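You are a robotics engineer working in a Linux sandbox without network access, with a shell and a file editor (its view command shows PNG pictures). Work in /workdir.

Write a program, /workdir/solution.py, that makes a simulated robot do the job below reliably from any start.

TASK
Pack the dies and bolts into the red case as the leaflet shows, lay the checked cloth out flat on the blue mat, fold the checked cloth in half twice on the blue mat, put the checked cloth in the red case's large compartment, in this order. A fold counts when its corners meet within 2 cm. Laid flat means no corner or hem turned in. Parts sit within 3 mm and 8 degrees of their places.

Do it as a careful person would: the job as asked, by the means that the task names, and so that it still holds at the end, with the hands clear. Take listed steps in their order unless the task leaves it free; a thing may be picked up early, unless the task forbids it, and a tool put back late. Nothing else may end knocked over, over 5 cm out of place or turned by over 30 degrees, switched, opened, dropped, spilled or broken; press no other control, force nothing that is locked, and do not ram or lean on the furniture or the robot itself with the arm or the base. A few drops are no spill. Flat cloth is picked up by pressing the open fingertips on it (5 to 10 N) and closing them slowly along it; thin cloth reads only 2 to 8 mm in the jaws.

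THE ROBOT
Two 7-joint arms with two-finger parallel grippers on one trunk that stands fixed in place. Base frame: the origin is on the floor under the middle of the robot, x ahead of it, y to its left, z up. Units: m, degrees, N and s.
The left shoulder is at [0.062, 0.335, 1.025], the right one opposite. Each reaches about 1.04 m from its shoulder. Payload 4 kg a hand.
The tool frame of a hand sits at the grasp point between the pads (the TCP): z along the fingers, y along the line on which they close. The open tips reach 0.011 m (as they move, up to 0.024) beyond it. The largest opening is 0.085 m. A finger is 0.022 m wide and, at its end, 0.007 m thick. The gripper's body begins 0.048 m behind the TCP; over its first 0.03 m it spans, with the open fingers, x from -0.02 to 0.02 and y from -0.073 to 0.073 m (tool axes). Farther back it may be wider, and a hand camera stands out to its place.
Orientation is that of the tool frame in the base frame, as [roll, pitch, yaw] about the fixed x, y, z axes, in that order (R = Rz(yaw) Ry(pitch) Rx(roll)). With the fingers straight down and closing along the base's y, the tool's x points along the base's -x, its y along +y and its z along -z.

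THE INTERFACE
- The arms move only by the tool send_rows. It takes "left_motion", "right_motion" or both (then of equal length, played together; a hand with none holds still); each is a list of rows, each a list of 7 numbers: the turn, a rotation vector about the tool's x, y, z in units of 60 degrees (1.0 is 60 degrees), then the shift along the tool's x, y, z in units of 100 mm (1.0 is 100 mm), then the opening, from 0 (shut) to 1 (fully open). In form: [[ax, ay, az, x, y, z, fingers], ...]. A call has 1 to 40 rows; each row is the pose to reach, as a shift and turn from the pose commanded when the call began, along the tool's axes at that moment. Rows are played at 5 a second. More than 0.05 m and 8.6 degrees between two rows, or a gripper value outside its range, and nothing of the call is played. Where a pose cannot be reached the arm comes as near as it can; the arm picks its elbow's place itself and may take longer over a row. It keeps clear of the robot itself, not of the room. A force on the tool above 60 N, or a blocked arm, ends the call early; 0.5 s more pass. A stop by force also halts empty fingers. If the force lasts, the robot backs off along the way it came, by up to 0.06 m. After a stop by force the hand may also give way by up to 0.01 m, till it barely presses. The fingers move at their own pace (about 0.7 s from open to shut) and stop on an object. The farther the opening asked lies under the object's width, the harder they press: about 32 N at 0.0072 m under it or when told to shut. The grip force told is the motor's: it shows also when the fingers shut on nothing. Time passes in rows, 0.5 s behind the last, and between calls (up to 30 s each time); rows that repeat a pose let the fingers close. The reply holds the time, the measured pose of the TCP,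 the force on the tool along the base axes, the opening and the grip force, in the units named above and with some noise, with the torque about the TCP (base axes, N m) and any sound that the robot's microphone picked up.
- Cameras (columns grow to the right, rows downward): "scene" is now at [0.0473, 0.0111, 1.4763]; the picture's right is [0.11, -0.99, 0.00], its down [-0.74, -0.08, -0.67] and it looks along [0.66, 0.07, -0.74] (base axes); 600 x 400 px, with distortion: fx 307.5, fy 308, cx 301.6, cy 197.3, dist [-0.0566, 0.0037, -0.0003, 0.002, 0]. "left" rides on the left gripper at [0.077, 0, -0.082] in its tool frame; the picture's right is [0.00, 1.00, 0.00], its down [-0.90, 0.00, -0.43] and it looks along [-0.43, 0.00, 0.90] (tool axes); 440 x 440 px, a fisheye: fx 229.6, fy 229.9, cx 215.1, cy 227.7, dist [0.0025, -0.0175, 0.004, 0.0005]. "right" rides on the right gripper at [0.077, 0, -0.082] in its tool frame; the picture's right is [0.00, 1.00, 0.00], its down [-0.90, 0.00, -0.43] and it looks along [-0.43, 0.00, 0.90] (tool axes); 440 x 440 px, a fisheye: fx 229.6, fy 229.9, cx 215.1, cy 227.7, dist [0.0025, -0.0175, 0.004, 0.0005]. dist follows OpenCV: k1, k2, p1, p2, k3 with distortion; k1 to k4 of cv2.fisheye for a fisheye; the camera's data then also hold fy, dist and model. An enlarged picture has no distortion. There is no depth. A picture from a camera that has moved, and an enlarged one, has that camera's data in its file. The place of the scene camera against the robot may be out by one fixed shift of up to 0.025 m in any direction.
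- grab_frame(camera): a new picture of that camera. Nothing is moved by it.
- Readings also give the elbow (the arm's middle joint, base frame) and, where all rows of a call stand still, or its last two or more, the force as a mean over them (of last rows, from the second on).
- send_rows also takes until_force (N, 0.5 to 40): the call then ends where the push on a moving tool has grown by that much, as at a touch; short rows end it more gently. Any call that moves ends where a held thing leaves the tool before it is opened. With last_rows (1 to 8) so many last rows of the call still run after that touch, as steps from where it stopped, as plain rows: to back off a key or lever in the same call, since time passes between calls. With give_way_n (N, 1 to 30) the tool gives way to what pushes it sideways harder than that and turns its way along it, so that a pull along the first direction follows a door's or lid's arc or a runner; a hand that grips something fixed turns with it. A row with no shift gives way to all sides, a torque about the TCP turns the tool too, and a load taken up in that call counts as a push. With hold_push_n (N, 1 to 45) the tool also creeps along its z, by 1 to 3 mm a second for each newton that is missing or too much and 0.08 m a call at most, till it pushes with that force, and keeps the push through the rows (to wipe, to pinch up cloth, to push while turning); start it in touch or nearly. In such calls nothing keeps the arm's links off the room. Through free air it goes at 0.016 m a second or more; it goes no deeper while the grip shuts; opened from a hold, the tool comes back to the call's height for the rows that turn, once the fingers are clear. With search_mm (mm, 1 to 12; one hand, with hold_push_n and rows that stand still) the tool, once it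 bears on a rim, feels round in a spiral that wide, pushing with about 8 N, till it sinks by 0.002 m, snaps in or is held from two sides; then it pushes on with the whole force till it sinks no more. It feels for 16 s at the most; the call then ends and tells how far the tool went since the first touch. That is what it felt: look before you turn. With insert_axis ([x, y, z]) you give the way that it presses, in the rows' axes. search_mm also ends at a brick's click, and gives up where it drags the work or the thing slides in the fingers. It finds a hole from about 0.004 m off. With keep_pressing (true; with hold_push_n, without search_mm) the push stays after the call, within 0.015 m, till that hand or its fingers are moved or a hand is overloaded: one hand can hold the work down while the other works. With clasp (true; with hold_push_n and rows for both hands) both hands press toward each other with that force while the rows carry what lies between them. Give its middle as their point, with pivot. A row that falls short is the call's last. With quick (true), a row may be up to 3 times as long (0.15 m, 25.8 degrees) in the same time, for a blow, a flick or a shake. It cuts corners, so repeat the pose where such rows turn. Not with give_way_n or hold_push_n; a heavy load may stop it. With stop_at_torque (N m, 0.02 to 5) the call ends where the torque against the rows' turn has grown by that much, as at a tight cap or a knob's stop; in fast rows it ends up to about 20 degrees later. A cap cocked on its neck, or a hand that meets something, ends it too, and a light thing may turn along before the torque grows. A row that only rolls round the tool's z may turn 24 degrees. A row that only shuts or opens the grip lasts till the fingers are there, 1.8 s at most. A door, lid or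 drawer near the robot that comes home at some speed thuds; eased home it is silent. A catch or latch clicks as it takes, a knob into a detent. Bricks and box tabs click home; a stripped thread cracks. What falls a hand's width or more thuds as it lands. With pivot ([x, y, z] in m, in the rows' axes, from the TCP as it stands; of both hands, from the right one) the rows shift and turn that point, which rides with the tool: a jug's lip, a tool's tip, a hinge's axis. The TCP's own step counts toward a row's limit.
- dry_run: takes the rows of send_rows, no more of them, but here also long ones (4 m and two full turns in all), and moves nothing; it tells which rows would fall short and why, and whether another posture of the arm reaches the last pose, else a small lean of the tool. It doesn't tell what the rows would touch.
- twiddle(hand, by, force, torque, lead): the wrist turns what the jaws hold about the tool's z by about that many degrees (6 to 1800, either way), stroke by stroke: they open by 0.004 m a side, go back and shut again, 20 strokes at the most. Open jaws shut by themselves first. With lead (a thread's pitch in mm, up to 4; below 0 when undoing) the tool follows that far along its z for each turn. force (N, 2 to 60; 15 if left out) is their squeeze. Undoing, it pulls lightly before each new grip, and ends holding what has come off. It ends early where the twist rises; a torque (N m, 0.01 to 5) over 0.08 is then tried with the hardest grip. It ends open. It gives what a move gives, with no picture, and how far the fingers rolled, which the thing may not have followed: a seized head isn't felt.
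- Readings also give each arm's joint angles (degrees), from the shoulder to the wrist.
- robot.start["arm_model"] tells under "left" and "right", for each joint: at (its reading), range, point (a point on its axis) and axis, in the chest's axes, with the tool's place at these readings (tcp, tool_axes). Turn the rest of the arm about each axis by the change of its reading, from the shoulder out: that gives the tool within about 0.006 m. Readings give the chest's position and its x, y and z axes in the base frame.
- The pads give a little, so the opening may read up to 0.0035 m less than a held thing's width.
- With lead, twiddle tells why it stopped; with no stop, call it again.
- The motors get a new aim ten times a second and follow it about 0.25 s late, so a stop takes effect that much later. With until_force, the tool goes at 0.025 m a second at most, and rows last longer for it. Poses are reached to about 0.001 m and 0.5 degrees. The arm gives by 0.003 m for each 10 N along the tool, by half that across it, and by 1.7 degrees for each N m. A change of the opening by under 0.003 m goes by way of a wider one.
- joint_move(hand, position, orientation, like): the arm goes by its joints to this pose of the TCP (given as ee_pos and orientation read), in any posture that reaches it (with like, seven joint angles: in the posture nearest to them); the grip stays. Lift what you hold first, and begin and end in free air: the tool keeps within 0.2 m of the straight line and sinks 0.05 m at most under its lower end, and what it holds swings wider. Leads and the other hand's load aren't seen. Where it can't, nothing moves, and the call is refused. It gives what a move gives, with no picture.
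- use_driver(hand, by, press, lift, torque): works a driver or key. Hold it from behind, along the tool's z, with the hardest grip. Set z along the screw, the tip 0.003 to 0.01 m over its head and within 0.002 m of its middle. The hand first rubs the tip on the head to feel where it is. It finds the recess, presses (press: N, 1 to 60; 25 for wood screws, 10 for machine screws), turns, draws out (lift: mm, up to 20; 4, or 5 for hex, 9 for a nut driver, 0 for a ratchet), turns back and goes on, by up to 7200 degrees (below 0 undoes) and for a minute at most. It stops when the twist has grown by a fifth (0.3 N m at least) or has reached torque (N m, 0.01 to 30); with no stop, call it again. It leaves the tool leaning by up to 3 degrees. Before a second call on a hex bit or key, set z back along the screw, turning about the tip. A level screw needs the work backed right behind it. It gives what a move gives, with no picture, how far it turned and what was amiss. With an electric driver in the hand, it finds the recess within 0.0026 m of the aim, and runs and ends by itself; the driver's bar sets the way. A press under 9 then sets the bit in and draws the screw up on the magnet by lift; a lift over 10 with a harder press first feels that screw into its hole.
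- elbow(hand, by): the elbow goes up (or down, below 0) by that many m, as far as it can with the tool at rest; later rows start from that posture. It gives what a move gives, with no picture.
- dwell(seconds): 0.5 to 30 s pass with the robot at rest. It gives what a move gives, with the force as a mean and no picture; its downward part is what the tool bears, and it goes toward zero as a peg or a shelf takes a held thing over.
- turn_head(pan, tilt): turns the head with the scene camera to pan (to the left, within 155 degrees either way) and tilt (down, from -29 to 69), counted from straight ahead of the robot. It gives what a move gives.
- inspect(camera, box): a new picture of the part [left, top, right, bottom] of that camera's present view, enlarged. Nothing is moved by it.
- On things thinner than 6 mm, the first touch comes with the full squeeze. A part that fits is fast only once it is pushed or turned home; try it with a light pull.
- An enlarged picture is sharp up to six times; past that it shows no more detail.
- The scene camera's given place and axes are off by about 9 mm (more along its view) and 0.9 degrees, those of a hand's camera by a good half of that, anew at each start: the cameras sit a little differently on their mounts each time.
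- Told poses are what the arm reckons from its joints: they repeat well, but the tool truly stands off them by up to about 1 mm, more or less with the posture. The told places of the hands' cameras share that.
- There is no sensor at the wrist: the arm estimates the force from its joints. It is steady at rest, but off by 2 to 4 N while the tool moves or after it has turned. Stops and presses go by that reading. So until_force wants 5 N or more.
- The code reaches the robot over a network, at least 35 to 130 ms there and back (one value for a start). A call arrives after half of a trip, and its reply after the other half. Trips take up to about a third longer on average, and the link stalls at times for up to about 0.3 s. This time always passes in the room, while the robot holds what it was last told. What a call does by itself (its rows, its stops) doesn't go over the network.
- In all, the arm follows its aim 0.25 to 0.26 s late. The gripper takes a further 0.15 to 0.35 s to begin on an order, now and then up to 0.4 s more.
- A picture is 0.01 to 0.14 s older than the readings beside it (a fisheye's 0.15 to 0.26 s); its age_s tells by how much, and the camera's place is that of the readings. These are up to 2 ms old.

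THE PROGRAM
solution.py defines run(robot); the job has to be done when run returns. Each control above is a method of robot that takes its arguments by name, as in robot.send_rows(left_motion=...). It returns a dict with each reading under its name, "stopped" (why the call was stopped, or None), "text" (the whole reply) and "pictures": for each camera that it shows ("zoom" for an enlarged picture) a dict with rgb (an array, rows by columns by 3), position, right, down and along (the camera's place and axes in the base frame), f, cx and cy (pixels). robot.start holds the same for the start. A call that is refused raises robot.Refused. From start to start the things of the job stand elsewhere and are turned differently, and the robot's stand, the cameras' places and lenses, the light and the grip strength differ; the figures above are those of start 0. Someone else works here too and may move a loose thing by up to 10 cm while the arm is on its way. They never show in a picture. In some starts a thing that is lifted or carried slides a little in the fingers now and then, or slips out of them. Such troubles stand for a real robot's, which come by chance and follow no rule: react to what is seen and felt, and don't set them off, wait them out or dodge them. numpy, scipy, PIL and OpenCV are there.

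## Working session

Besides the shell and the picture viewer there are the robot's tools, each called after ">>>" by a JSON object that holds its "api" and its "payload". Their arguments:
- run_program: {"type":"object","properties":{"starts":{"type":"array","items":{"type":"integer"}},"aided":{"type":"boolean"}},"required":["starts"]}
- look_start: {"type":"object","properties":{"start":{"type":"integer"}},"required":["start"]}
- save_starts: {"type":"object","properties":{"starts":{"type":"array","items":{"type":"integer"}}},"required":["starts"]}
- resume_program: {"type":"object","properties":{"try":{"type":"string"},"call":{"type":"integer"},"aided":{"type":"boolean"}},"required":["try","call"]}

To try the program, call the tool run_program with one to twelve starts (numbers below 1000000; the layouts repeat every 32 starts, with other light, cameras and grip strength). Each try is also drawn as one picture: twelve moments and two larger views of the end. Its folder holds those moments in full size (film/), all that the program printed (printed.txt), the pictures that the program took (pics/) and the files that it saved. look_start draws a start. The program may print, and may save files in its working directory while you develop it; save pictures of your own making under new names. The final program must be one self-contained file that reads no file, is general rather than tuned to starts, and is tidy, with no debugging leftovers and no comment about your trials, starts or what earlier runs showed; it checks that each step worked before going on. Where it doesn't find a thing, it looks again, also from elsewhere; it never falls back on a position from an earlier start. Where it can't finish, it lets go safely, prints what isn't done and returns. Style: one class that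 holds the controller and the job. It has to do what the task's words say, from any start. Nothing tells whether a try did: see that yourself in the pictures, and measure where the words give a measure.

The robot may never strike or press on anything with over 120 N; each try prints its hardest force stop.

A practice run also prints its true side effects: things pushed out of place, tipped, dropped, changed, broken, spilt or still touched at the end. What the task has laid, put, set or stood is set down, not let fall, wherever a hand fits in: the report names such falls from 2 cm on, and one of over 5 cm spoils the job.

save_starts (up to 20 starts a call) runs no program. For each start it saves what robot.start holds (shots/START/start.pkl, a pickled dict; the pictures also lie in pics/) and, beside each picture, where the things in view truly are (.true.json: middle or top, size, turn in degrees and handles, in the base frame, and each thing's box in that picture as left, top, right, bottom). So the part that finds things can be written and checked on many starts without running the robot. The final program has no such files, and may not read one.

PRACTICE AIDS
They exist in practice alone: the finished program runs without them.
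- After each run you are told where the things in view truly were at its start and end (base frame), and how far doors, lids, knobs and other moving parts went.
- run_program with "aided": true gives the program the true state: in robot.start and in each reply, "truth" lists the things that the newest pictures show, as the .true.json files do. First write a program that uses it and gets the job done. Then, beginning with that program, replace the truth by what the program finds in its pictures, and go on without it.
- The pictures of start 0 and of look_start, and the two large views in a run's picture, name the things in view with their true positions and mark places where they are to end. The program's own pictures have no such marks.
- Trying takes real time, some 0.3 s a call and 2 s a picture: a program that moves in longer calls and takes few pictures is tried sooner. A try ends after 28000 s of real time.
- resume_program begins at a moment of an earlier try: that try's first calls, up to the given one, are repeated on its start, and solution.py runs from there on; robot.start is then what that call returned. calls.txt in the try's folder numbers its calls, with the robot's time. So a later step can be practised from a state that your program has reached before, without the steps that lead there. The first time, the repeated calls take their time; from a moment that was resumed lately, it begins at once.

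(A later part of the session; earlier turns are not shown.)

```bash
cd /workdir/tools && python3 ws.py 054 2>&1 | cut -c1-700; python3 ps.py 054 2>&1 | cut -c1-400
```

```text
385: [406s 781r] - T31 Lx miss 30 Lx65 Lx96(9) 
   F1#224 g6(4) F2#232 g17(7) top-2,-7(7) STOW#249 top-10,4! g39 False g39 T43 Lx62 Lx87(28) sx91(26) sx91(28) Lx <<an arm is held up(the arm kee>> 86(34) sx? Lx93(23) sy96(19) sy97(12) 
   F1#358 g13(8) F2#366 g16(6) top-6,3 g15(6) top-7,-1(6) STOW#388 top-6,-21 g33 False g33 T50 Lx63 Lx <<an arm is held up(the arm kee>> 72 Lx76 Lx <<an arm is held up(the arm kee>> 81(35) sy89(29) sx94(23) sy94(17) sy95(18) Lx <<an arm is held up(the arm kee>> 87(31) sy94(20) sx? sy97(16) sy95(20) sy97(15) Lx [1411s 3713r]
388: [664s 1224r] - T33 L43 L77 L79 L71 L66 L71 L80(52) L86(36) sx93(36) sx91(31) L94(20) sx95(19) sx96(17) sx96(16) sy97(15) L miss 87 sy90 sy97(9) 
   F1#448 g13(10) F2#457 g25(6) top-3,1(6) STOW#474 top2,-5 g33 True g33 T41 L67 L81(36) sx89 sx88(25) L80(44) L81(40) sx83(44) L83(32) sy89 sy [1476s 3703r]
389: [368s 675r] - T39 Lx59 Lx miss 57 Lx87 sx? sy89 sy95(17) sy97(8) 
   F1#228 g10(4) F2#237 g28(8) top-1,-3(8) STOW#254 top0,-21 g26 False g26 T38 Lx slip miss 36 Lx47 Lx80(49) Lx <<an arm is held up(the arm kee>> 84(50) Lx89(32) sy90(32) sy83(33) Lx82(71) Lx82(41) sx? sy83(36) Lx <<an arm is held up(the arm kee>> 85(36) sx90(29) Lx95(22) sx94(24) sx90(29) Lx81(65) Lx82(65) Lx76 Lx69 Lx71 Lx74 Lx66 Lx73 Lx56 Lx66 Lx [1368s 3722r]
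391: [419s 779r] 9 T30 L57 L98(9) 
   F1#227 g9(6) F2#236 g22(7) top-8,-3(7) STOW#253 top-12,-11 g21 True g21 T38 L35 L29 L32 L43 L41 L66 L60 L76 L83 sy88(19) sy89(20) L86(20) sy88 sy86(25) L !HIT#402 93 sx98(5) 
   F1#419 g11(9) F2#428 g33(9) top-10,4 g32(11) top-12,-4(11) STOW#450 top-17,-16 g27 False g27 T27 L63 L [1274s 3718r]
398: [512s 926r] - T41 L64 L miss 65 L95(10) 
   F1#273 g6(6) F2#282 g23(11) top10,-8!(11) <<forced>> STOW#299 top-22,-22! g35 False g35 T26 L35 L29 L30 L41 L miss 40 L miss 40 L26 T43 L84(37) L86(39) sy88 sy90(27) L88(24) sy93(17) sy94(13) L94(13) sy96(12) sy96(12) L97(12) sy97(10) 
   F1#478 g7(6) F2#487 g130(32)(32) g130 L27 L64 L68 L [1383s 3702r]
402:  [175s 248r]
426: [539s 961r] 30 L46 L slip 43 L44 L46 L45 T40 L78 L83(40) sy86(37) sy88(35) L89(20) sy92(25) sy92(26) L93(33) sy93(33) sy92(33) L92(34) sy93(33) sy92(33) L92(34) sy93(32) sy92(32) L94(32) sx94(31) sy95(31)(31) L94(33)(33) sx95(31)(31) sy95(30)(30) L94(32)(32) sx93(33) sy94(32)(32) L94(32)(32) sx94(32)(32) sy93(31) L93(33) sx93(33) sx93(33) L94(31)(31) sy94(31)(31) sx94(31)(31) L94(32)(32) sx94(32)(32) sy94(32)(32) L94(32)(32) sx [1548s 3704r]
432: !HIT#299 !HIT#300 [2193s 3702r]
436: [510s 892r] - T26 L miss 27 L35 L61 L63 L miss 63 L71 L67 L76 L88(26) sy91(25) sy92(26) L95(11) 
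   F1#363 g9(10) F2#374 g174(35)(35) g174 L33 L75 L94(14) sy96(11) 
   F1#424 g10(8) F2#433 g25(9) top0,1(9) STOW#451 top0,-18 g21 True g21 T29 L34 L38 L39 L37 L [1350s 3721r]
438: [515s 936r] - T35 L96(6) 
   F1#265 g6(4) F2#275 g20(6) top0,-13 g16(7) top0,-6(7) STOW#298 top-9,-1! g43 False g43 T55 L70 L90(24) sx96(12) 
   F1#347 g16(9) F2#357 g33(6) top-18,19 g32(6) top-13,1(6) <<forced>> STOW#380 top-2,-16 g34 True g34 T33 L miss 32 L52 L54 L91(22) sx95(16) sy94(17) L96(16) L94(18) sx96(16) sy95(17) sx97(12) 
   F1#488 g28(6) F2#498 g34(8) top-3,-11 g35(7) top0,-5(7) STOW#521 top1,-11 g29 True g29 T34 L39 L miss 37 L miss 36 L [1382s 3700r]
440: [910s 1548r] 2 T32 L60 L95(13) sx97(10) 
   F1#398 g8(5) F2#406 g27(13) top-8,-1(13) <<forced>> STOW#423 top0,-11 g29 True g29 T26 L27 L slip miss 27 L51 L slip 31 L81(59) L84(50) T34 L36 L miss 36 L miss 36 L43 L50 L64 L77 L [1590s 3711r]
446: [863s 1545r] 24 L60 L94(25) sy97(6) 
   F1#365 g11(6) F2#373 g19(6) top-17,8 g18(8) top-16,-3(8) <<forced>> STOW#396 top-11,-21 g28 False g28 T26 L24 L82(33) sx84(28) sy87(24) sy87(24) L96(11) 
   F1#475 g10(6) F2#484 g14(10) top-1,7 g12(11) top-3,-4(11) STOW#507 top-4,-10 g16 True g16 T30 L74 L76 L93 sx97(9) 
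   F1#568 g4(5) F2#578 g30(9) top0,-3(9) <<forced>> STOW#596 [1550s 3700r]
385: CASE67 sv8 #34:sOLp30>30c18 C5/11; sv8 sO mO lO sP mP lP #135:boLp24>24c5 C55/55 H51(-1,2,1d) S50 L-3 Z38,0; #152:boLp24>24c8 C54/54 H46(-2,0,0d) S49 L-1 Z37,0; CASE46 [406s]
388: CASE70 sv8 #34:sOLp42>42c82~mat C67/67 L14; sO mO #77:lOLp24>24c56~mat C66/66 L0; lO sP #118:mPLp24>24c53~mat C60/60 L0; #128:mPRp24>24c9 C57/57 SLIP#135; CASE65 sv4 #147:mPLp60>-22c277~mat C57/57 L-1; #159:mPLp-36>62c125~mat C51/53 L3; mP lP #202:boLp24>24c52~mat C58/58 L-0; #212:boRp18>18c8 C62/62 H43(-1,0,-1d) S46 L-1 Z33,0; #227:boLp24>24c56~mat C52/52 L-0; #237:boRp24>24c11 C57/57 SLIP#2
389: CASE74 sv8 sO mO lO sP mP lP #133:boRp24>24c6 C53/53 H42(-2,2,-0d) S46 L-2 Z32,0; #150:boRp24>24c6 C53/53 H43(0,1,0d) S50 L-1 Z33,0; CASE48 [368s]
391: CASE68 sv8 #33:sOLp24>24c53~mat C66/66 L0; sO mO lO sP mP #120:lPLp30>30c68~mat C62/62 L0; lP #146:boRp24>24c3 C57/57 H42(-2,1,-0d) S47 L-2 Z33,0; #161:boLp36>36c70~mat C51/51 L3; #171:boRp24>24c10 C56/56 H44(-1,1,-0d) S49 L-1 Z34,0; CASE50 [419s]
398: CASE68 sv8 #33:sOLp24>24c53~mat C69/69 L-0; sO #58:mOLp36>36c68~mat C69/69 L-0; mO lO #98:sPLp24>24c58~mat C61/61 L0; sP #123:mPLp18>18c72~mat C44/44 L0; mP lP #164:boRp24>24c0 C54/54 H46(0,1,-0d) S45 L-1 Z34,0; #179:boRp24>24c5 C53/53 SLIP#186; CASE56 sv1 #198:boLp-30>66c310~mat C9/53; #200:boRp-18>66c115~mat C51/51 L-0; #212:boRp24>24c9 C53/53 H43(0,0,0d) S45 L-0 Z31,0; CASE49 [512s]
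402: <<the right camera's pictures >> <<the right camera's pictures >> <<the right camera's pictures >> <<the right camera's pictures >> <<the right camera's pictures >> <<the right camera's pictures >> <<the right camera's pictures >> [175s]
426: CASE70 sv7 sv8 #53:sOLp24>24c55~mat C60/60 L0; sO #80:mOLp24>24c59~mat C67/67 L0; mO #105:lOLp24>24c63~mat C62/62 L-0; lO #131:sPLp48>48c88~mat C67/67 L-0; sP #160:mPLp24>24c56~mat C58/58 L0; mP lP #204:boRp24>24c0 C55/55 H45(-1,-0,0d) S46 L-0 Z38,0; #219:boLp30>30c62~mat C52/52 L-0; #229:boRp24>24c4 C57/57 H41(-1,-0,-1d) S46 L-0 Z37,0; CASE47 [539s]
432: CASE72 sv7 sO #49:mOLp30>30c62~mat C69/69 L0; mO #74:lOLp24>24c58~mat C68/68 L-0; lO sP mP #130:lPLp24>24c56~mat C57/57 L0; lP #155:boRp30>30c8 C52/52 H49(0,0,-0d) S47 L0 Z36,0; sv1 <<no plan bolt inf>> sv0 sv1 #183:boLp24>24c77~mat C30/39; #185:boLp-42>54c490~mat C1/26; sv1 #191:boLp24>24c83~mat C32/36; sv1 #198:boLp30>30c389~mat C47/47 L-3; #209:boLp-42>42c123~mat C46/46 L7; #219:boRp24>24c
436: CASE69 sv8 #34:sOLp24>24c58~mat C68/68 L-0; sO #59:mOLp24>24c58~mat C66/66 L-0; mO lO #99:sPLp36>36c69~mat C65/65 L-0; sP #126:mPRp24>24c0 C55/55 SLIP#133; CASE61 sv4 mP lP #177:boLp24>24c54~mat C52/52 L-0; #188:boRp18>18c12 C54/54 H45(0,-0,-1d) S48 L0 Z33,0; #203:boLp36>36c70~mat C51/51 L-0; #213:boRp24>24c7 C54/54 H46(0,1,0d) S46 L-1 Z32,0; CASE47 [510s]
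438: CASE73 sv8 #34:sORp24>24c13 C67/67 H65(-2,1,-0d) S50 L5 STOP#48 F-0.5,0.2,-6 Z60,0; #50:mOLp30>30c69~mat C68/68 L-0; mO #75:lORp30>30c6 C67/67 SLIP#84; CASE67 sv6 #96:lORp24>24c14 C60/60 SLIP#103; CASE68 sv6 lO #131:sPLp24>24c61~mat C58/58 L0; sP mP lP #188:boLp24>24c52~mat C54/54 L-1; #198:boRp24>24c9 C56/56 H45(-2,3,0d) S47 L-3 Z32,0; #213:boLp24>24c55~mat C54/54 L-0; #223:boRp24>24c3 C54/5
440: CASE70 sv8 #37:sOLp24>24c58~mat C63/63 L0; #47:sORp30>30c24 C66/66 SLIP#54; CASE70 sv8 sO #83:mOLp24>24c53~mat C67/67 L-0; mO lO #123:sPLp24>24c55~mat C53/53 L-0; sP #148:mPLp24>24c55~mat C62/62 L-0; mP #173:lPLp24>24c58~mat C59/59 L-0; #183:lPRp24>24c4 C51/51 SLIP#190; CASE65 sv3 lP #217:boLp18>18c58~mat C56/56 SLIP#224; #226:boLp30>30c70~mat C49/49 SLIP#233; sv1 #239:boLp-36>48c117~mat C44/
446: CASE70 sv7 sv8 #53:sOLp42>42c79~mat C70/70 L-0; sO #85:mOLp24>24c53~mat C67/67 L-0; mO sv7 mO #125:lOLp30>30c71~mat C69/69 L-0; lO #152:sPLp24>24c53~mat C61/61 L-0; sP mP #192:lPLp24>24c58~mat C61/61 L-0; lP #217:boRp24>24c0 C54/54 H45(0,-0,-0d) S45 L-0 Z32,0; #232:boLp24>24c60~mat C45/45 SLIP#241; sv1 #248:boRp24>24c378~mat C18/29; sv0 sv1 #259:boLp-6>-6c393~mat C28/28; sv0 sv0 sv1 #273:boLp
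```

```bash
cd /workdir && cat src/20_vision.py; grep -v "send_rows" runs/054_start402/log.txt | cut -c1-200 | head -40
```

```text
    # ------------------------------------------------------------------ cameras

    def prepare(self, picture, camera):
        """A picture just taken, ready for use.  A hand's camera is placed by the hand's own pose."""
        axes = np.column_stack([picture["right"], picture["down"], picture["along"]])
        place = picture["position"]
        if camera in HANDS:
            tcp = np.array(self.readings[camera + "_ee_pos"])
            tool = Rotation.from_euler("xyz", self.readings[camera + "_orientation"], True).as_matrix()
            place = tcp + tool @ self.lens.setdefault(camera, ((place - tcp) @ tool, tool.T @ axes))[0]
        return dict(picture, camera=camera, position=place, axes=axes, edges={},
                    rgb=np.asarray(picture["rgb"], np.float32))

    def camera_pose(self, picture):
        """Where the camera of a picture truly stood, and its axes (right, down, along)."""
        place, axes = self.to_table(picture["camera"], picture["position"], picture["axes"])
        return self.remount(picture["camera"], place, axes)

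    def remount(self, camera, place, axes):
        mount = self.mount[camera]
        return place + axes @ mount[:3], axes @ Rotation.from_rotvec(mount[3:]).as_matrix()

    def project(self, picture, points, camera_pose=None):
        """The pixels (column, row) at which points show in a picture."""
        place, axes = camera_pose or self.camera_pose(picture)
        seen = (points - place) @ axes
        if picture.get("model") == "fisheye":
            off_axis = np.maximum(length(seen[..., :2]), 1e-9)
            angle = np.minimum(np.arctan2(off_axis, seen[..., 2]), 1.5)
            bent = angle * np.polyval([*picture["dist"][::-1], 1], angle ** 2)
            flat = seen[..., :2] * (bent / off_axis)[..., None]
        else:
            flat = seen[..., :2] / np.maximum(seen[..., 2:], 1e-3)
            if "dist" in picture:
                k1, k2, _, _, k3 = picture["dist"]
                flat = flat * np.polyval([k3, k2, k1, 1], np.minimum(length(flat), 1.6) ** 2)[..., None]
        focus = (picture["f"], picture.get("fy", picture["f"]))
        return flat * focus + (picture["cx"], picture["cy"])

    def colours(self, picture, points):
        return sample(picture["rgb"], self.project(picture, points)) * self.white_balance[picture["camera"]]

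    def in_sight(self, picture, points):
        """Which points show in a hand's picture, clear of the fingers."""
        place, axes = self.camera_pose(picture)
        _, down, along = np.moveaxis((points - place) @ axes, -1, 0)
        return np.isfinite(self.colours(picture, points)[..., 0]) & (down < 0.21 * along)

    def photograph(self, camera):
        return self.prepare(self.call("grab_frame", camera=camera)["pictures"][camera], camera)

    def enlarge(self, hand, points):
        """An enlarged picture, from a hand's camera, of the space around the given points."""
        pose, (place, axes) = self.pose(hand), self.lens[hand]
        camera = self.remount(hand, pose[:3] + tool_axes(pose) @ place, tool_axes(pose) @ axes)
        whole = self.first_pictures[hand]
        pixels = self.project(whole, points.reshape(-1, 3), camera)
        size = np.array(whole["rgb"].shape[1::-1])
        low = np.clip(pixels.min(0), 0, size - 40)
        box = np.concatenate([low, np.clip(pixels.max(0), low + 40, size)]).round().astype(int)
        reply = self.call("inspect", camera=hand, box=box.tolist())
        return self.prepare(reply["pictures"]["zoom"], hand)

    def viewpoint(self, hand, target, radius, distance, turn=0.0, slant=0.0):
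        """A pose from which the camera sees a disc on the table past the open fingers.

        It comes as near as the arm allows to the wished turn of the hand from the arm's
        direction, and to the wished slant of the line of sight from the vertical."""
        turns, slants = combinations(np.arange(-120, 121, 15), np.arange(-15, 61, 5)).T
        lens_tilt = np.degrees(np.arcsin(-self.lens[hand][1][0, 2]))
        tilt = lens_tilt + min(11 - np.degrees(np.arctan2(radius, distance)), 0)
        sight = (Rotation.from_euler("z", self.outward(hand, target), degrees=True)
                 * Rotation.from_euler("y", -slants[:, None], degrees=True))
        tool = (sight * Rotation.from_euler("z", turns[:, None], degrees=True)
                * Rotation.from_euler("xy", (180, -tilt), degrees=True))
        places = at_height(target, 0) + sight.apply(UP) * distance - tool.apply(self.lens[hand][0])
        poses = poses_from(places, tool, OPEN)
        cost = 0.3 * np.abs(turns - turn) + np.abs(slants - slant)
        good = self.usable(hand, poses, 0.03) & (poses[:, Z] > 0.09) & (poses[:, PITCH] < 70)
        if not good.any():
            raise RuntimeError(f"the {hand} hand finds no place to look from")
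        return poses[good][np.argmin(cost[good])]

    def support(self, picture, points, tangents, blur):
        """How well the picture's edges bear out a contour, or each of a stack of contours."""
        if blur not in picture["edges"]:
            picture["edges"][blur] = edge_map(picture["rgb"] * self.white_balance[picture["camera"]], blur)
        pixels = self.project(picture, points)
        along = self.project(picture, points + 0.1 * tangents) - pixels
        edges = np.nan_to_num(sample(picture["edges"][blur], pixels))
        fits = (edges * direction(2 * bearing(along))).sum(-1)
        return (fits * length(along)).sum(-1) / length(along).sum(-1)

    def match(self, pictures, contours, pivot, freedoms, blur=1.2, stiffness=0.0):
        """The shift, and the turn about a pivot, that lay contours best on their pictures' edges.

        Each freedom is a twist that may be taken up to once either way.  Also returns the support."""
        best, spread = np.zeros(len(freedoms)), np.eye(len(freedoms)) * 0.35
        for count in (200 * len(freedoms), *[40 * len(freedoms)] * (2 + len(freedoms))):
            tries = np.vstack([best, self.chance.multivariate_normal(best, spread, count)]).clip(-1, 1)
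            shifts, turns = np.split(tries @ freedoms, 2, axis=1)
            turning = Rotation.from_rotvec(-turns).as_matrix()
            scores = np.mean([
                self.support(picture, (points - pivot) @ turning + pivot + shifts[:, None],
                             tangents @ turning, blur)
                for picture, (points, tangents) in zip(pictures, contours)], axis=0)
            order = np.argsort(stiffness * length(tries) - scores)[:len(tries) // 12]
            best = tries[order[0]]
            spread = (tries[order] - best).T @ (tries[order] - best) / len(order) / 2
        return shifts[order[0]], Rotation.from_rotvec(turns[order[0]]), scores[order[0]]

    # ------------------------------------------------------------------ the workplace

    def find_mat(self, pictures):
        """Sets the table frame roughly from the blue patch in the pictures, if it is there."""
        step = 0.005
        ground = level_grid((0.5, 0), (0.7, 1.0), step)
        for frame in self.frame.values():
            frame[:] = 0, 0, USUAL_TABLE_HEIGHT, 0
        blue = np.any([is_mat(self.colours(p, at_height(ground, 0))) for p in pictures], axis=0)
        patch = largest_patch(cv2.morphologyEx(blue.astype(np.uint8), cv2.MORPH_OPEN, disc(2)))
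        if patch.sum() * step ** 2 < 2.4 * MAT_HALF.prod():
            return False
        centre, sides, angle = cv2.minAreaRect(ground[patch].astype(np.float32))
        heading = bearing(centre) + wrap(angle - bearing(centre), 90)
        for frame in self.frame.values():
            frame[:] = *centre, USUAL_TABLE_HEIGHT, heading
        return bool(np.abs(np.array(sides) - MAT_HALF.sum()).max() < 0.07)

    def find_table_ends(self, pictures):
        """Finds where the table top's colour ends to either side: a wall may stand there."""
        step = 0.004
        for index, side in enumerate((-1, 1)):
            strip = level_grid((-0.03, MAT_HALF[1] + 0.33), (0.15, 0.32), step) * (1, side)
            ends = []
            for picture in pictures:
                rgb = self.colours(picture, at_height(strip, 0))
                tint = np.where(rgb.max(-1) > 50, redness(rgb), np.nan)
                runs = np.lib.stride_tricks.sliding_window_view(tint, 16, axis=1)
                before, after = runs[..., :5], runs[..., -6:].max(-1)
                drops = (before.min(-1) - after > 0.035) & (before.max(-1) < 0.1) & (after < -0.01)
                wide = np.flatnonzero(drops.mean(0) > 0.5)
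                if len(wide):
                    ends.append(abs(strip[0, int(wide[wide < wide[0] + 8].mean()) + 7, 1]))
            if ends:
                self.table_ends[index] = side * np.median(ends)

    def find_front_edge(self, pictures):
        """Finds where the table top ends between the mat and the robot."""
        strip = level_grid((-MAT_HALF[0] - 0.046, 0), (0.04, 0.15), 0.002)
        rgb = np.hstack([self.colours(picture, at_height(strip, 0)) for picture in pictures])
        change = np.median(np.nan_to_num(length(rgb[2:] - rgb[:-2])), axis=1)
        self.front_edge = strip[np.argmax(change) + 1, 0, X]

    def mat_edges(self, picture, reach):
        """Points on the mat's edges, the edges' directions, and the pixels where they show."""
        outward = np.repeat(direction(np.arange(4) * 90.0), 40, axis=0)
        along = turned(outward, 90)
        points = (outward + along * np.tile(np.linspace(-0.93, 0.93, 40), 4)[:, None]) * MAT_HALF
        offsets = np.linspace(-reach, reach, 61)
        lines = at_height(points[:, None] + outward[:, None] * offsets[:, None], MAT_TOP)
        rgb = self.colours(picture, lines)
        blue = np.nan_to_num(rgb[..., 2] - rgb[..., 0])
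        inner, outer = np.median(blue[:, :12], axis=1), np.median(blue[:, -12:], axis=1)
        share = (blue - outer[:, None]) / np.maximum(inner - outer, 1)[:, None]
        edge = (np.clip(2 * share - 0.5, 0, 1).sum(1) - 30.5) * (offsets[1] - offsets[0])
        good = (is_mat(rgb[:, :12]).all(1) & ~is_mat(rgb[:, -12:]).any(1)
                & (rgb[:, -12:].min((1, 2)) > 0.7 * rgb[:, 0, 1]))
        pixels = self.project(picture, at_height(points + outward * edge[:, None], MAT_TOP))
        return points[good], along[good], pixels[good]

    def finger_column(self, hand, picture):
        """The column at which the fingertips' middle shows in a picture just taken."""
        axes, tips, half = tool_axes(self.pose(hand)), tips_middle(self.pose(hand)), FINGER_WIDTH / 2
        thick, long = PAD
        pad = np.array([(half, 0, 0), (half, 0, -long), (half, thick, -long), (half, thick, 0),
                        (half, 0, 0), (-half, 0, 0), (-half, 0, -long)]) + (0, OPEN / 2, 0)
        for reach, blur in ((0.009, 2.5), (0.002, 1.2)):
            contour = along_lines(*(tips + pad * (1, side, 1) @ axes.T for side in (-1, 1)))
            tips = tips + self.match([picture], [contour], tips, twists(np.eye(3) * reach), blur)[0]
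        return self.project(picture, tips)[0]

    def calibrate(self, hand, pictures):
        """Fits the table frame and the camera's seat to the mat's edges in the pictures, and to
        the open fingers in the last of them."""
        def misfit(values):
            self.frame[hand], self.mount[hand] = values[:4], values[4:10]
            errors = [values[4:7] / 0.02, values[7:10] / 0.03, values[10:] / 0.5,
                      [(values[Z] - USUAL_TABLE_HEIGHT) / 0.002] * 30]
            if column:
                errors.append([self.project(pictures[-1], tips_middle(self.pose(hand)))[0] - column] * 60)
            for picture, (points, along, pixels) in zip(pictures, edges):
                here = self.project(picture, at_height(points, MAT_TOP))
                ahead = self.project(picture, at_height(points + 0.002 * along, MAT_TOP))
                errors.append(((pixels - here) * turned(unit(ahead - here), 90)).sum(1) + values[10])
            return np.concatenate(errors)

        mat = self.colours(pictures[-1], at_height(level_grid((0, 0), 0.12, 0.005), 0))
        self.white_balance[hand] = MAT_COLOUR / np.median(mat[is_mat(mat)], axis=0)
        values = np.concatenate([self.frame[hand], self.mount[hand], [0]])
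        for reach in (0.04, 0.02, 0.01, 0.008):
            edges = [self.mat_edges(picture, reach) for picture in pictures]
            column = reach < 0.02 and self.finger_column(hand, pictures[-1])
            values = least_squares(misfit, values, loss="soft_l1", f_scale=0.3, x_scale="jac").x
            errors = misfit(values)
        if len(errors) < 150 or np.median(np.abs(errors)) > 0.6:
            raise RuntimeError(f"the {hand} camera's pictures of the mat do not agree")
        return errors

    def off_walls(self, pose):
        """The pose moved so far from the walls that the hand can turn right round."""
        pose = np.array(pose, float)
        pose[Y] = np.clip(pose[Y], self.table_ends[0] + 0.15, self.table_ends[1] - 0.15)
        return pose

    def resting_pose(self, hand):
        """A pose on the hand's own side in which the arm is out of the other one's way."""
        shoulder = self.shoulder(hand)
        aside = 0.12 * np.sign(shoulder[Y] - self.shoulder(self.other(hand))[Y])
        return self.off_walls([shoulder[X] + 0.32, shoulder[Y] + aside, 0.2, 0, 0, 0, OPEN])

    def find_workplace(self):
        """Finds the mat and the walls, brings the arms into working posture, and calibrates."""
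        pictures = list(self.first_pictures.values())
        pan, tilt = self.readings["head pan, tilt"]
        for turn in (25, -25, 60, -60, None):
            if self.find_mat(pictures):
                break
            if turn is None:
                raise RuntimeError("the blue mat is not to be seen")
            self.call("turn_head", pan=pan + turn, tilt=tilt)
            pictures.append(self.photograph("scene"))
        self.find_table_ends(pictures)
        self.near_hand, self.far_hand = sorted(HANDS, key=lambda h: length(self.shoulder(h)[:2]))
        for hand in (self.far_hand, self.near_hand):
            pose = self.pose(hand)
            if self.off_walls(pose)[Y] != pose[Y]:
                self.move({hand: [self.off_walls(pose)]})
            self.rest[hand] = self.resting_pose(hand)
            joints = self.postures(hand, self.rest[hand][None])[0]
            self.resting_arm[hand] = self.arm_balls(hand, joints, self.rest[hand][None])
            self.swing_to(hand, self.rest[hand], joints[0])
        for hand in (self.far_hand, self.near_hand):
            views = [self.first_pictures[hand]]
            for distance, turn, slant in ((0.27, -75, 0), (0.33, 0, 40), (0.27, 75, 0)):
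                self.take_turn(hand, self.viewpoint(hand, np.zeros(2), 0.15, distance, turn, slant))
                views.append(self.photograph(hand))
            self.calibrate(hand, views)
        self.find_table_ends(views)
        self.find_front_edge(views)

    def take_turn(self, hand, goal, height=0.11):
        """Takes one hand to a pose, while the other one makes room."""
        self.travel({**self.rest, hand: goal}, height)
[1 7s 8r]   joint_move {} r[-0.3241 -0.5078  0.1995  0.2     0.1     0.      0.085 ] F[3.4, -5.2, -0.5] w0.0853 g0.1 e[-0.56 -0.42  0.7 ] j[-20, 12, 2, 114, -1, 54, 22]  
[2 16s 19r]   joint_move {} l[-0.3212  0.2802  0.2002 -0.1    -0.2     0.2     0.085 ] F[1.0, 1.5, -5.9] w0.0853 g0.1 e[-0.57  0.28  0.7 ] j[2, 10, 3, 117, 0, 53, 1]  
[4 21s 28r]   grab_frame {'camera': 'right'}
[6 24s 35r]   grab_frame {'camera': 'right'}
[8 27s 41r]   grab_frame {'camera': 'right'}
[8 27s 41r] TROUBLE the right camera's pictures of the mat do not agree
[13 38s 55r]   joint_move {} r[-0.3234 -0.5079  0.1997 -0.1     0.2    -0.3     0.085 ] F[2.2, -4.2, 0.7] w0.0853 g0.1 e[-0.56 -0.42  0.7 ] j[-22, 12, -1, 114, 0, 53, 21]  
[15 40s 58r]   joint_move {} l[-0.321   0.2803  0.1999 -0.     -0.1     0.      0.085 ] F[0.7, 1.8, -7.3] w0.0853 g0.2 e[-0.57  0.28  0.7 ] j[2, 10, 3, 117, -1, 53, 2]  
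[17 44s 65r]   grab_frame {'camera': 'right'}
[19 47s 70r]   grab_frame {'camera': 'right'}
[21 50s 76r]   grab_frame {'camera': 'right'}
[21 50s 78r] TROUBLE the right camera's pictures of the mat do not agree
[26 62s 93r]   joint_move {} r[-0.3234 -0.5075  0.1998 -0.3    -0.     -0.2     0.085 ] F[3.1, -4.4, 1.0] w0.0853 g0.1 e[-0.56 -0.42  0.7 ] j[-21, 12, 0, 114, 0, 54, 21]  
[27 63s 93r]   joint_move {} l[-0.3217  0.2799  0.1997  0.      0.2    -0.3     0.085 ] F[0.4, 1.0, -6.6] w0.0853 g0.0 e[-0.57  0.28  0.7 ] j[2, 10, 3, 117, -1, 53, 2]  
[29 67s 101r]   grab_frame {'camera': 'right'}
[31 70s 107r]   grab_frame {'camera': 'right'}
[33 73s 112r]   grab_frame {'camera': 'right'}
[33 73s 113r] TROUBLE the right camera's pictures of the mat do not agree
[38 85s 126r]   joint_move {} r[-0.3236 -0.5073  0.1993 -0.2    -0.      0.      0.085 ] F[2.3, -5.5, 0.3] w0.0853 g0.0 e[-0.56 -0.42  0.7 ] j[-22, 13, 0, 114, 0, 54, 21]  
[39 85s 127r]   joint_move {} l[-0.3213  0.28    0.2004  0.      0.1     0.3     0.085 ] F[-0.2, 0.3, -6.0] w0.0853 g0.1 e[-0.57  0.28  0.7 ] j[2, 10, 3, 117, 0, 53, 1]  
[41 90s 134r]   grab_frame {'camera': 'right'}
[43 93s 140r]   grab_frame {'camera': 'right'}
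[45 96s 146r]   grab_frame {'camera': 'right'}
[45 96s 149r] TROUBLE the right camera's pictures of the mat do not agree
[50 108s 162r]   joint_move {} r[-0.3237 -0.5077  0.1997 -0.1    -0.2    -0.2     0.085 ] F[2.6, -5.3, -0.1] w0.0853 g0.0 e[-0.56 -0.42  0.7 ] j[-22, 13, -1, 114, 1, 54, 21]  
[52 109s 164r]   joint_move {} l[-0.3216  0.2803  0.1996  0.     -0.      0.1     0.085 ] F[1.2, 0.6, -5.9] w0.0853 g0.0 e[-0.57  0.28  0.7 ] j[2, 10, 3, 117, 0, 53, 1]  
[54 114s 170r]   grab_frame {'camera': 'right'}
[56 117s 174r]   grab_frame {'camera': 'right'}
[58 120s 179r]   grab_frame {'camera': 'right'}
[58 120s 181r] TROUBLE the right camera's pictures of the mat do not agree
[63 131s 193r]   joint_move {} r[-0.3236 -0.5075  0.1997 -0.1    -0.     -0.3     0.085 ] F[2.5, -4.6, 0.9] w0.0853 g0.1 e[-0.56 -0.42  0.69] j[-23, 13, -2, 114, 1, 54, 20]  
[64 132s 194r]   joint_move {} l[-0.3213  0.2801  0.2005  0.      0.1     0.1     0.085 ] F[0.5, 1.2, -6.3] w0.0853 g0.1 e[-0.57  0.28  0.7 ] j[2, 10, 3, 117, 0, 53, 1]  
[66 136s 200r]   grab_frame {'camera': 'right'}
[68 139s 206r]   grab_frame {'camera': 'right'}
[70 142s 211r]   grab_frame {'camera': 'right'}
[70 142s 214r] TROUBLE the right camera's pictures of the mat do not agree
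[75 154s 223r]   joint_move {} r[-0.3239 -0.5074  0.2006  0.1    -0.3     0.1     0.085 ] F[2.7, -3.3, 0.1] w0.0853 g0.1 e[-0.56 -0.42  0.69] j[-22, 13, 0, 114, 0, 54, 22]  
[76 154s 224r]   joint_move {} l[-0.3217  0.2795  0.2     0.      0.1     0.1     0.085 ] F[0.6, 1.4, -6.7] w0.0853 g0.1 e[-0.57  0.28  0.7 ] j[2, 10, 3, 117, 0, 53, 1]  
[78 159s 230r]   grab_frame {'camera': 'right'}
[80 162s 234r]   grab_frame {'camera': 'right'}
```

```bash
cd /workdir/tools && cat cn.py st.py f1.py; python3 f1.py 054; python3 st.py 054
```

```text
# per-corner defects through the spreading: cn.py RUN [starts]
import sys,os,ast; from ld import *
def seq(d):
    fn='/tmp/cn_'+d.split('/')[-1]+'.pkl'
    if os.path.exists(fn): return pickle.load(open(fn,'rb'))
    out=[];act='-'
    for l in open(d+'/log.txt'):
        m=re.match(r'\[(\d+) (\d+)s (\d+)r\] (\S*)(.*)',l)
        if not m: continue
        n,t,real,k,r=m.groups()
        if k=='PAIR':
            v=[float(x) for x in re.findall(r'-?\d+\.?\d*(?:e-?\d+)?',r)]; ac=v[2]; P=np.reshape(v[3:7],(2,2)); act='L%d'%wrap(ac-bearing(P[0]-P[1])); 
        elif k=='SPAN': span=float(r.split()[0]); act+='/%d'%(span*1e3); pend=True
        elif k=='' and act[0]=='L' and '/' in act and pend and 'send_rows' in r:
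            x=float(re.search(r' l\[ *(\S+)',r)[1]); act=('S' if ac!=90 else 'E' if x>0 else 'B')+act[1:]; pend=False
        elif k=='TRAIL': act='T'
        elif k=='SMOOTH': w=np.array(list(map(float,l.split('[')[-1].strip(' ]\n').split()))); i=np.argmax(abs(w)); act='xy'[i]+'%+d'%(w[i]*1e3)
        elif k=='IRON' and act=='-': act='i'
        elif k=='TUG': act='t'
        elif k=='FOLD': act='F1'
        elif k=='TURN': act='F2'
        elif k=='STOW': act='W'
        elif k=='CLOTH':
            if r.split()[0] not in('None','0'):
                C=np.array(ast.literal_eval(r[r.index('[['):r.index(']]')+2])); s,p=load(f'{d}/p{int(n):03d}.pkl'); c=s.cloth_in(p); e=dict(n=int(n),real=int(real),act=act,area=c.area/CLOTH_SIDE**2,C=C,outline=c.outline,tips=[tuple(t) for t in c.tips])
                if e['area']>.75:
                    start=[*c.outline.mean(0),wrap(cv2.minAreaRect(c.outline.astype(np.float32))[2],90)]
                    pl=least_squares(lambda at:(np.abs(turned(c.outline-at[:2],-at[2]))-CLOTH_SIDE/2).max(1),start,x_scale=(1,1,400),loss='soft_l1',f_scale=.003).x
                    K=turned(CLOTH_SIDE/2*CORNERS,pl[2])+pl[:2]; Q=C[length(K[:,None]-C[:,:2]).argmin(1)]
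                    e.update(d=length(Q[:,:2]-K),z=Q[:,2],inside=on_map(c.depth,Q[:,:2]),K=K)
                out.append(e)
            act='-'
    pickle.dump(out,open(fn,'wb')); return out
if __name__=='__main__':
  for d in sorted(glob.glob(f'/workdir/runs/{sys.argv[1]}_*')):
    st=d.split('start')[1]
    if sys.argv[2:] and st not in sys.argv[2:]: continue
    o=[]
    for e in seq(d):
        if 'd' in e: o.append(e['act']+':%d['%(100*e['area'])+' '.join('.' if i<.004 and z<.0105 else '%d%s'%(i*1e3,'^' if z>.0105 else '') for i,z in zip(e['inside'],e['z']))+']')
        elif e['act']=='F1': D=length(e['C'][:,None]-e['C'])*1e3; o.append('F1=%d\n  '%min(max(D[0,1],D[2,3]),max(D[0,3],D[1,2])))
    print(st,*o)
import sys,re,glob,numpy as np,ast
for r in sys.argv[1:]:
 for d in sorted(glob.glob(f'/workdir/runs/{r}_*')):
    st=d.split('start')[1]; f=None; I=lambda v:','.join('%d'%x for x in v)
    for l in open(d+'/log.txt'):
        m=re.match(r'\[(\d+) (\d+)s (\d+)r\] +(\S*)(.*)',l)
        if not m: continue
        n,t,real,k,x=m.groups()
        if k=='STOW': f=n; C0=C; W=[]
        if f and k=='SCOOP': sc=x
        if f and k=='send_rows': W+=[round(float(w)*1e3,1) for w in re.findall(r' w([\d.]+)',x) if float(w)<.02]
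        if k=='CLOTH':
            C=np.array(ast.literal_eval(x[x.index('[['):x.index(']]')+2]))*1000
            if f:
                o=np.argsort(C0[:,2]); g=lambda C:np.linalg.norm(C[:,None]-C,axis=-1).max()
                print(r,st,f,n,sc,W,'before g%d'%g(C0),*[I(c-C0[o[0]]*(1,1,0)) for c in C0[o]],'after g%d'%g(C),*[I(c) for c in C[o]]); f=None
import sys,re,glob,numpy as np,ast
N=r'-?\d*\.?\d+(?:e-?\d+)?'
for r in sys.argv[1:]:
 for d in sorted(glob.glob(f'/workdir/runs/{r}_*')):
    st=d.split('start')[1]; C=None; f=None
    for l in open(d+'/log.txt'):
        m=re.match(r'\[(\d+) (\d+)s (\d+)r\] (\S*)(.*)',l)
        if not m: continue
        n,t,real,k,r=m.groups()
        if k=='FOLD': f=[float(x) for x in re.findall(N,r)]; C0=C; W='';car=''
        if k=='TURN': f='T'; C0=C
        if f and k=='PINCH': W=[round(float(x)*1e3,1) for x in re.findall(N,r)]
        if f and k=='SCOOP': car=r
        if f and k=='CARRY': car=[x[-1][1:] for x in ast.literal_eval(r.strip().replace(']] [[',']],[['))]
        if k=='CLOTH':
            C=np.array(ast.literal_eval(r[r.index('[['):r.index(']]')+2]))*1000
            I=lambda v:','.join('%d'%x for x in v)
            if f=='T':
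                print('        F2',W,car,'rel. to lowest:',*[I(C[i]-C0[far[0]]*(1,1,0)) for i in(far[0],near[0],near[1],far[1])])
            elif f:
                o=np.argsort(C0[:,0]); near=o[:2][np.argsort(-C0[o[:2],1])]; far=o[2:][np.argsort(-C0[o[2:],1])]
                P=np.array(f[2:6]).reshape(2,2)*1000
                off=[(np.linalg.norm(C0[far[i],:2]-P[i])-np.linalg.norm(C0[near[i],:2]-P[i])) for i in(0,1)]
                print(st,n,'turn%d'%f[1],'p',f[7],f[9],W,car,'side',I([np.linalg.norm(C0[far[i]]-C0[near[i]]) for i in(0,1)]),'off',I(off),'top-bot L',I(C[near[0]]-C[far[0]]),'R',I(C[near[1]]-C[far[1]]),'botx',I(C[far,0]))
            f=None
385 232 turn92 p 12.0 24.0 [2.0, 2.0] [[12, 0], [24, -36]] side 262,258 off -144,146 top-bot L 17,-267,5 R 21,-263,4 botx -134,-135
        F2 [3.2]  left 0 0 1 1 rel. to lowest: -5,-10,3 6,0,8 5,-15,16 1,-9,3
385 366 turn90 p 12.0 24.0 [2.0, 2.0] [[12, 0], [24, -36]] side 261,257 off -139,159 top-bot L 13,-258,3 R 22,-266,4 botx -131,-131
        F2 [2.5]  left 0 0 1 1 rel. to lowest: -2,-8,3 -7,1,11 0,-14,12 0,-7,3
388 457 turn7 p 12.0 12.0 [1.6, 1.6] [[12, 0], [12, 0]] side 251,260 off -13,-6 top-bot L -7,11,0 R -3,6,5 botx -110,-129
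        F2 [3.1]  left 0 0 1 1 rel. to lowest: -1,2,3 -13,8,4 0,15,17 -2,0,25
389 237 turn-94 p 30.0 12.0 [1.5, 1.5] [[24, 36], [12, 0]] side 264,259 off 146,-141 top-bot L 1,269,0 R 3,260,-4 botx -129,-131
        F2 [2.7]  right 0 0 1 1 rel. to lowest: 4,261,5 1,267,3 -3,254,5 20,271,3
391 236 turn0 p 12.0 12.0 [1.5, 1.9] [[12, 0], [12, 0]] side 263,262 off -9,-3 top-bot L -3,4,0 R 1,7,6 botx -130,-134
        F2 [2.2]  left 0 0 1 1 rel. to lowest: 0,-2,3 -9,-6,3 5,11,5 -7,-4,13
391 428 turn1 p 12.0 12.0 [1.5, 1.5] [[12, 0], [12, 0]] side 259,263 off -10,-10 top-bot L -4,-6,9 R 3,-6,0 botx -130,-121
        F2 [1.9]  left 0 0 1 1 rel. to lowest: -1,-4,3 -8,-17,8 7,12,15 -11,-1,19
398 282 turn0 p 12.0 12.0 [1.5, 2.0] [[12, 0], [12, 0]] side 266,252 off 3,-2 top-bot L -1,2,2 R -6,1,0 botx -134,-128
        F2 [2.5]  left 0 0 1 1 rel. to lowest: 1,-3,3 -9,-11,5 9,3,12 11,-14,10
398 487 turn1 p 12.0 12.0 [1.5, 1.5] [[12, 0], [12, 0]] side 262,258 off 7,4 top-bot L 3,-4,1 R 1,7,-2 botx -134,-134
        F2 [7.5]  left 0 0 1 1 rel. to lowest: 0,-5,6 -1,-12,6 7,-2,15 9,-132,8
436 374 turn0 p 12.0 12.0 [1.5, 1.9] [[12, 0], [12, 0]] side 260,265 off 0,-7 top-bot L 5,-5,7 R -5,4,0 botx -131,-131
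        F2 [9.6]  left 0 0 1 1 rel. to lowest: 0,-1,3 3,-7,10 -5,-16,28 -15,-175,3
436 433 turn-2 p 12.0 12.0 [1.9, 1.9] [[12, 0], [12, 0]] side 260,259 off 0,-5 top-bot L 1,-8,6 R -3,-1,3 botx -130,-131
        F2 [3.3]  left 0 0 1 1 rel. to lowest: -1,-3,3 -4,-16,7 9,5,13 8,-2,12
438 275 turn0 p 12.0 12.0 [1.6, 2.0] [[12, 0], [12, 0]] side 257,261 off -1,2 top-bot L -3,-3,4 R -1,-4,5 botx -130,-133
        F2 [2.3]  left 0 0 1 1 rel. to lowest: 1,-3,3 -5,-13,4 1,-2,8 -3,-22,9
438 357 turn-1 p 12.0 12.0 [1.6, 2.0] [[12, 0], [12, 0]] side 252,256 off -10,9 top-bot L 7,8,3 R 6,7,14 botx -125,-131
        F2 [2.3]  left 0 0 1 1 rel. to lowest: 0,11,2 0,25,3 19,14,4 -9,22,21
438 498 turn0 p 12.0 12.0 [2.0, 1.6] [[12, 0], [12, 0]] side 250,254 off -16,7 top-bot L -3,1,3 R 23,12,12 botx -129,-126
        F2 [2.7]  left 0 0 1 1 rel. to lowest: 0,-1,3 -9,-9,6 25,-4,9 0,-14,11
440 406 turn-1 p 12.0 18.0 [2.0, 2.0] [[12, 0], [24, 0]] side 267,253 off -1,-19 top-bot L 2,2,0 R -8,1,0 botx -131,-126
        F2 [2.8]  left 0 0 1 1 rel. to lowest: 0,-1,3 -3,-7,4 13,14,10 8,-10,17
446 373 turn-4 p 12.0 12.0 [2.2, 2.2] [[12, 0], [12, 0]] side 256,267 off 10,4 top-bot L 1,-9,7 R -1,4,0 botx -130,-133
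        F2 [2.9]  left 0 0 1 1 rel. to lowest: 0,0,3 -6,-9,5 -12,4,8 -17,3,13
446 484 turn1 p 12.0 12.0 [2.2, 2.2] [[12, 0], [12, 0]] side 255,251 off -7,-2 top-bot L 1,3,0 R -2,6,8 botx -129,-126
        F2 [2.5]  left 0 0 1 1 rel. to lowest: -1,-4,3 -3,-6,3 4,6,3 7,3,9
446 578 turn-6 p 12.0 12.0 [2.2, 2.2] [[12, 0], [12, 0]] side 255,260 off -8,0 top-bot L -2,-3,0 R 1,0,4 botx -131,-134
        F2 [2.9]  left 0 0 1 1 rel. to lowest: 0,-2,3 -9,-13,3 8,11,10 0,-6,12
054 385 249 256  left 0 0 1 1 [3.2, 3.2, 3.2, 19.2] before g17 0,0,3 6,1,3 11,10,8 10,-5,16 after g39 -136,-252,5 -126,-232,6 -126,-250,11 -131,-269,18
054 385 388 395  left 0 0 1 1 [6.0, 3.2, 3.2, 19.2] before g15 0,0,3 -2,-1,3 -7,5,12 0,-9,13 after g33 -117,-233,6 -118,-235,9 -119,-244,13 -122,-263,20
054 388 474 481  right 0 0 1 1 [6.2, 5.9, 5.9] before g25 0,0,3 -12,6,4 1,13,17 -1,-2,25 after g33 -123,-250,5 -140,-252,5 -127,-249,24 -129,-270,31
054 389 254 261  right 0 0 1 1 [3.3, 2.7, 2.7, 18.9] before g28 0,0,3 19,4,3 3,-6,5 -4,-13,5 after g26 -127,-245,5 -112,-254,6 -124,-271,8 -129,-262,7
054 391 253 260  right 0 0 1 1 [4.1, 4.4, 4.1] before g22 0,0,3 9,4,3 14,17,5 2,2,13 after g21 -143,-275,5 -131,-257,5 -131,-259,6 -140,-273,15
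054 391 450 457  right 0 0 1 1 [2.2, 2.2, 2.2, 18.5] before g32 0,0,3 -7,-13,9 7,15,16 -11,-5,18 after g27 -115,-240,5 -121,-252,13 -106,-240,25 -126,-259,21
054 398 299 306  right 0 0 1 1 [2.7, 2.5, 2.5, 18.5] before g23 0,0,3 -10,-8,5 10,-11,10 8,6,12 after g35 -131,-235,5 -140,-245,7 -121,-269,10 -122,-241,18
054 436 451 458  right 0 0 1 1 [5.6, 5.6, 4.4] before g25 0,0,3 -3,-13,7 9,1,12 10,8,13 after g21 -130,-247,5 -133,-264,8 -122,-266,12 -123,-254,16
054 438 298 305  right 0 0 1 1 [11.3, 8.6, 8.6] before g16 0,0,3 -6,-10,4 -1,5,9 -3,-11,12 after g43 -117,-231,6 -125,-246,7 -121,-245,11 -127,-273,12
054 438 380 387  right 0 0 1 1 [3.5, 2.7, 3.1, 19.1] before g32 0,0,3 2,12,4 23,-9,5 -3,-3,23 after g34 -130,-237,5 -131,-238,6 -105,-261,6 -130,-256,16
054 438 521 528  right 0 0 1 1 [3.1, 2.7, 2.7, 18.7] before g35 0,0,3 -9,-7,6 25,1,9 1,-8,12 after g29 -129,-254,5 -137,-263,10 -108,-265,12 -133,-279,13
054 440 423 430  left 0 18 1 1 [10.4, 10.4, 10.4] before g27 0,0,3 -3,-6,4 13,15,10 8,-9,17 after g29 -133,-244,5 -135,-260,6 -120,-243,13 -118,-266,17
054 446 396 403  right 0 0 1 1 [2.9, 2.9, 2.9, 18.7] before g18 0,0,3 -5,-9,6 -9,3,9 -15,-6,12 after g28 -130,-254,5 -131,-269,12 -138,-269,15 -140,-279,14
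054 446 507 514  right 0 0 1 1 [9.7, 9.7, 9.7] before g12 0,0,3 2,3,3 6,4,5 10,0,11 after g16 -132,-252,5 -131,-248,5 -129,-260,8 -127,-262,12
```

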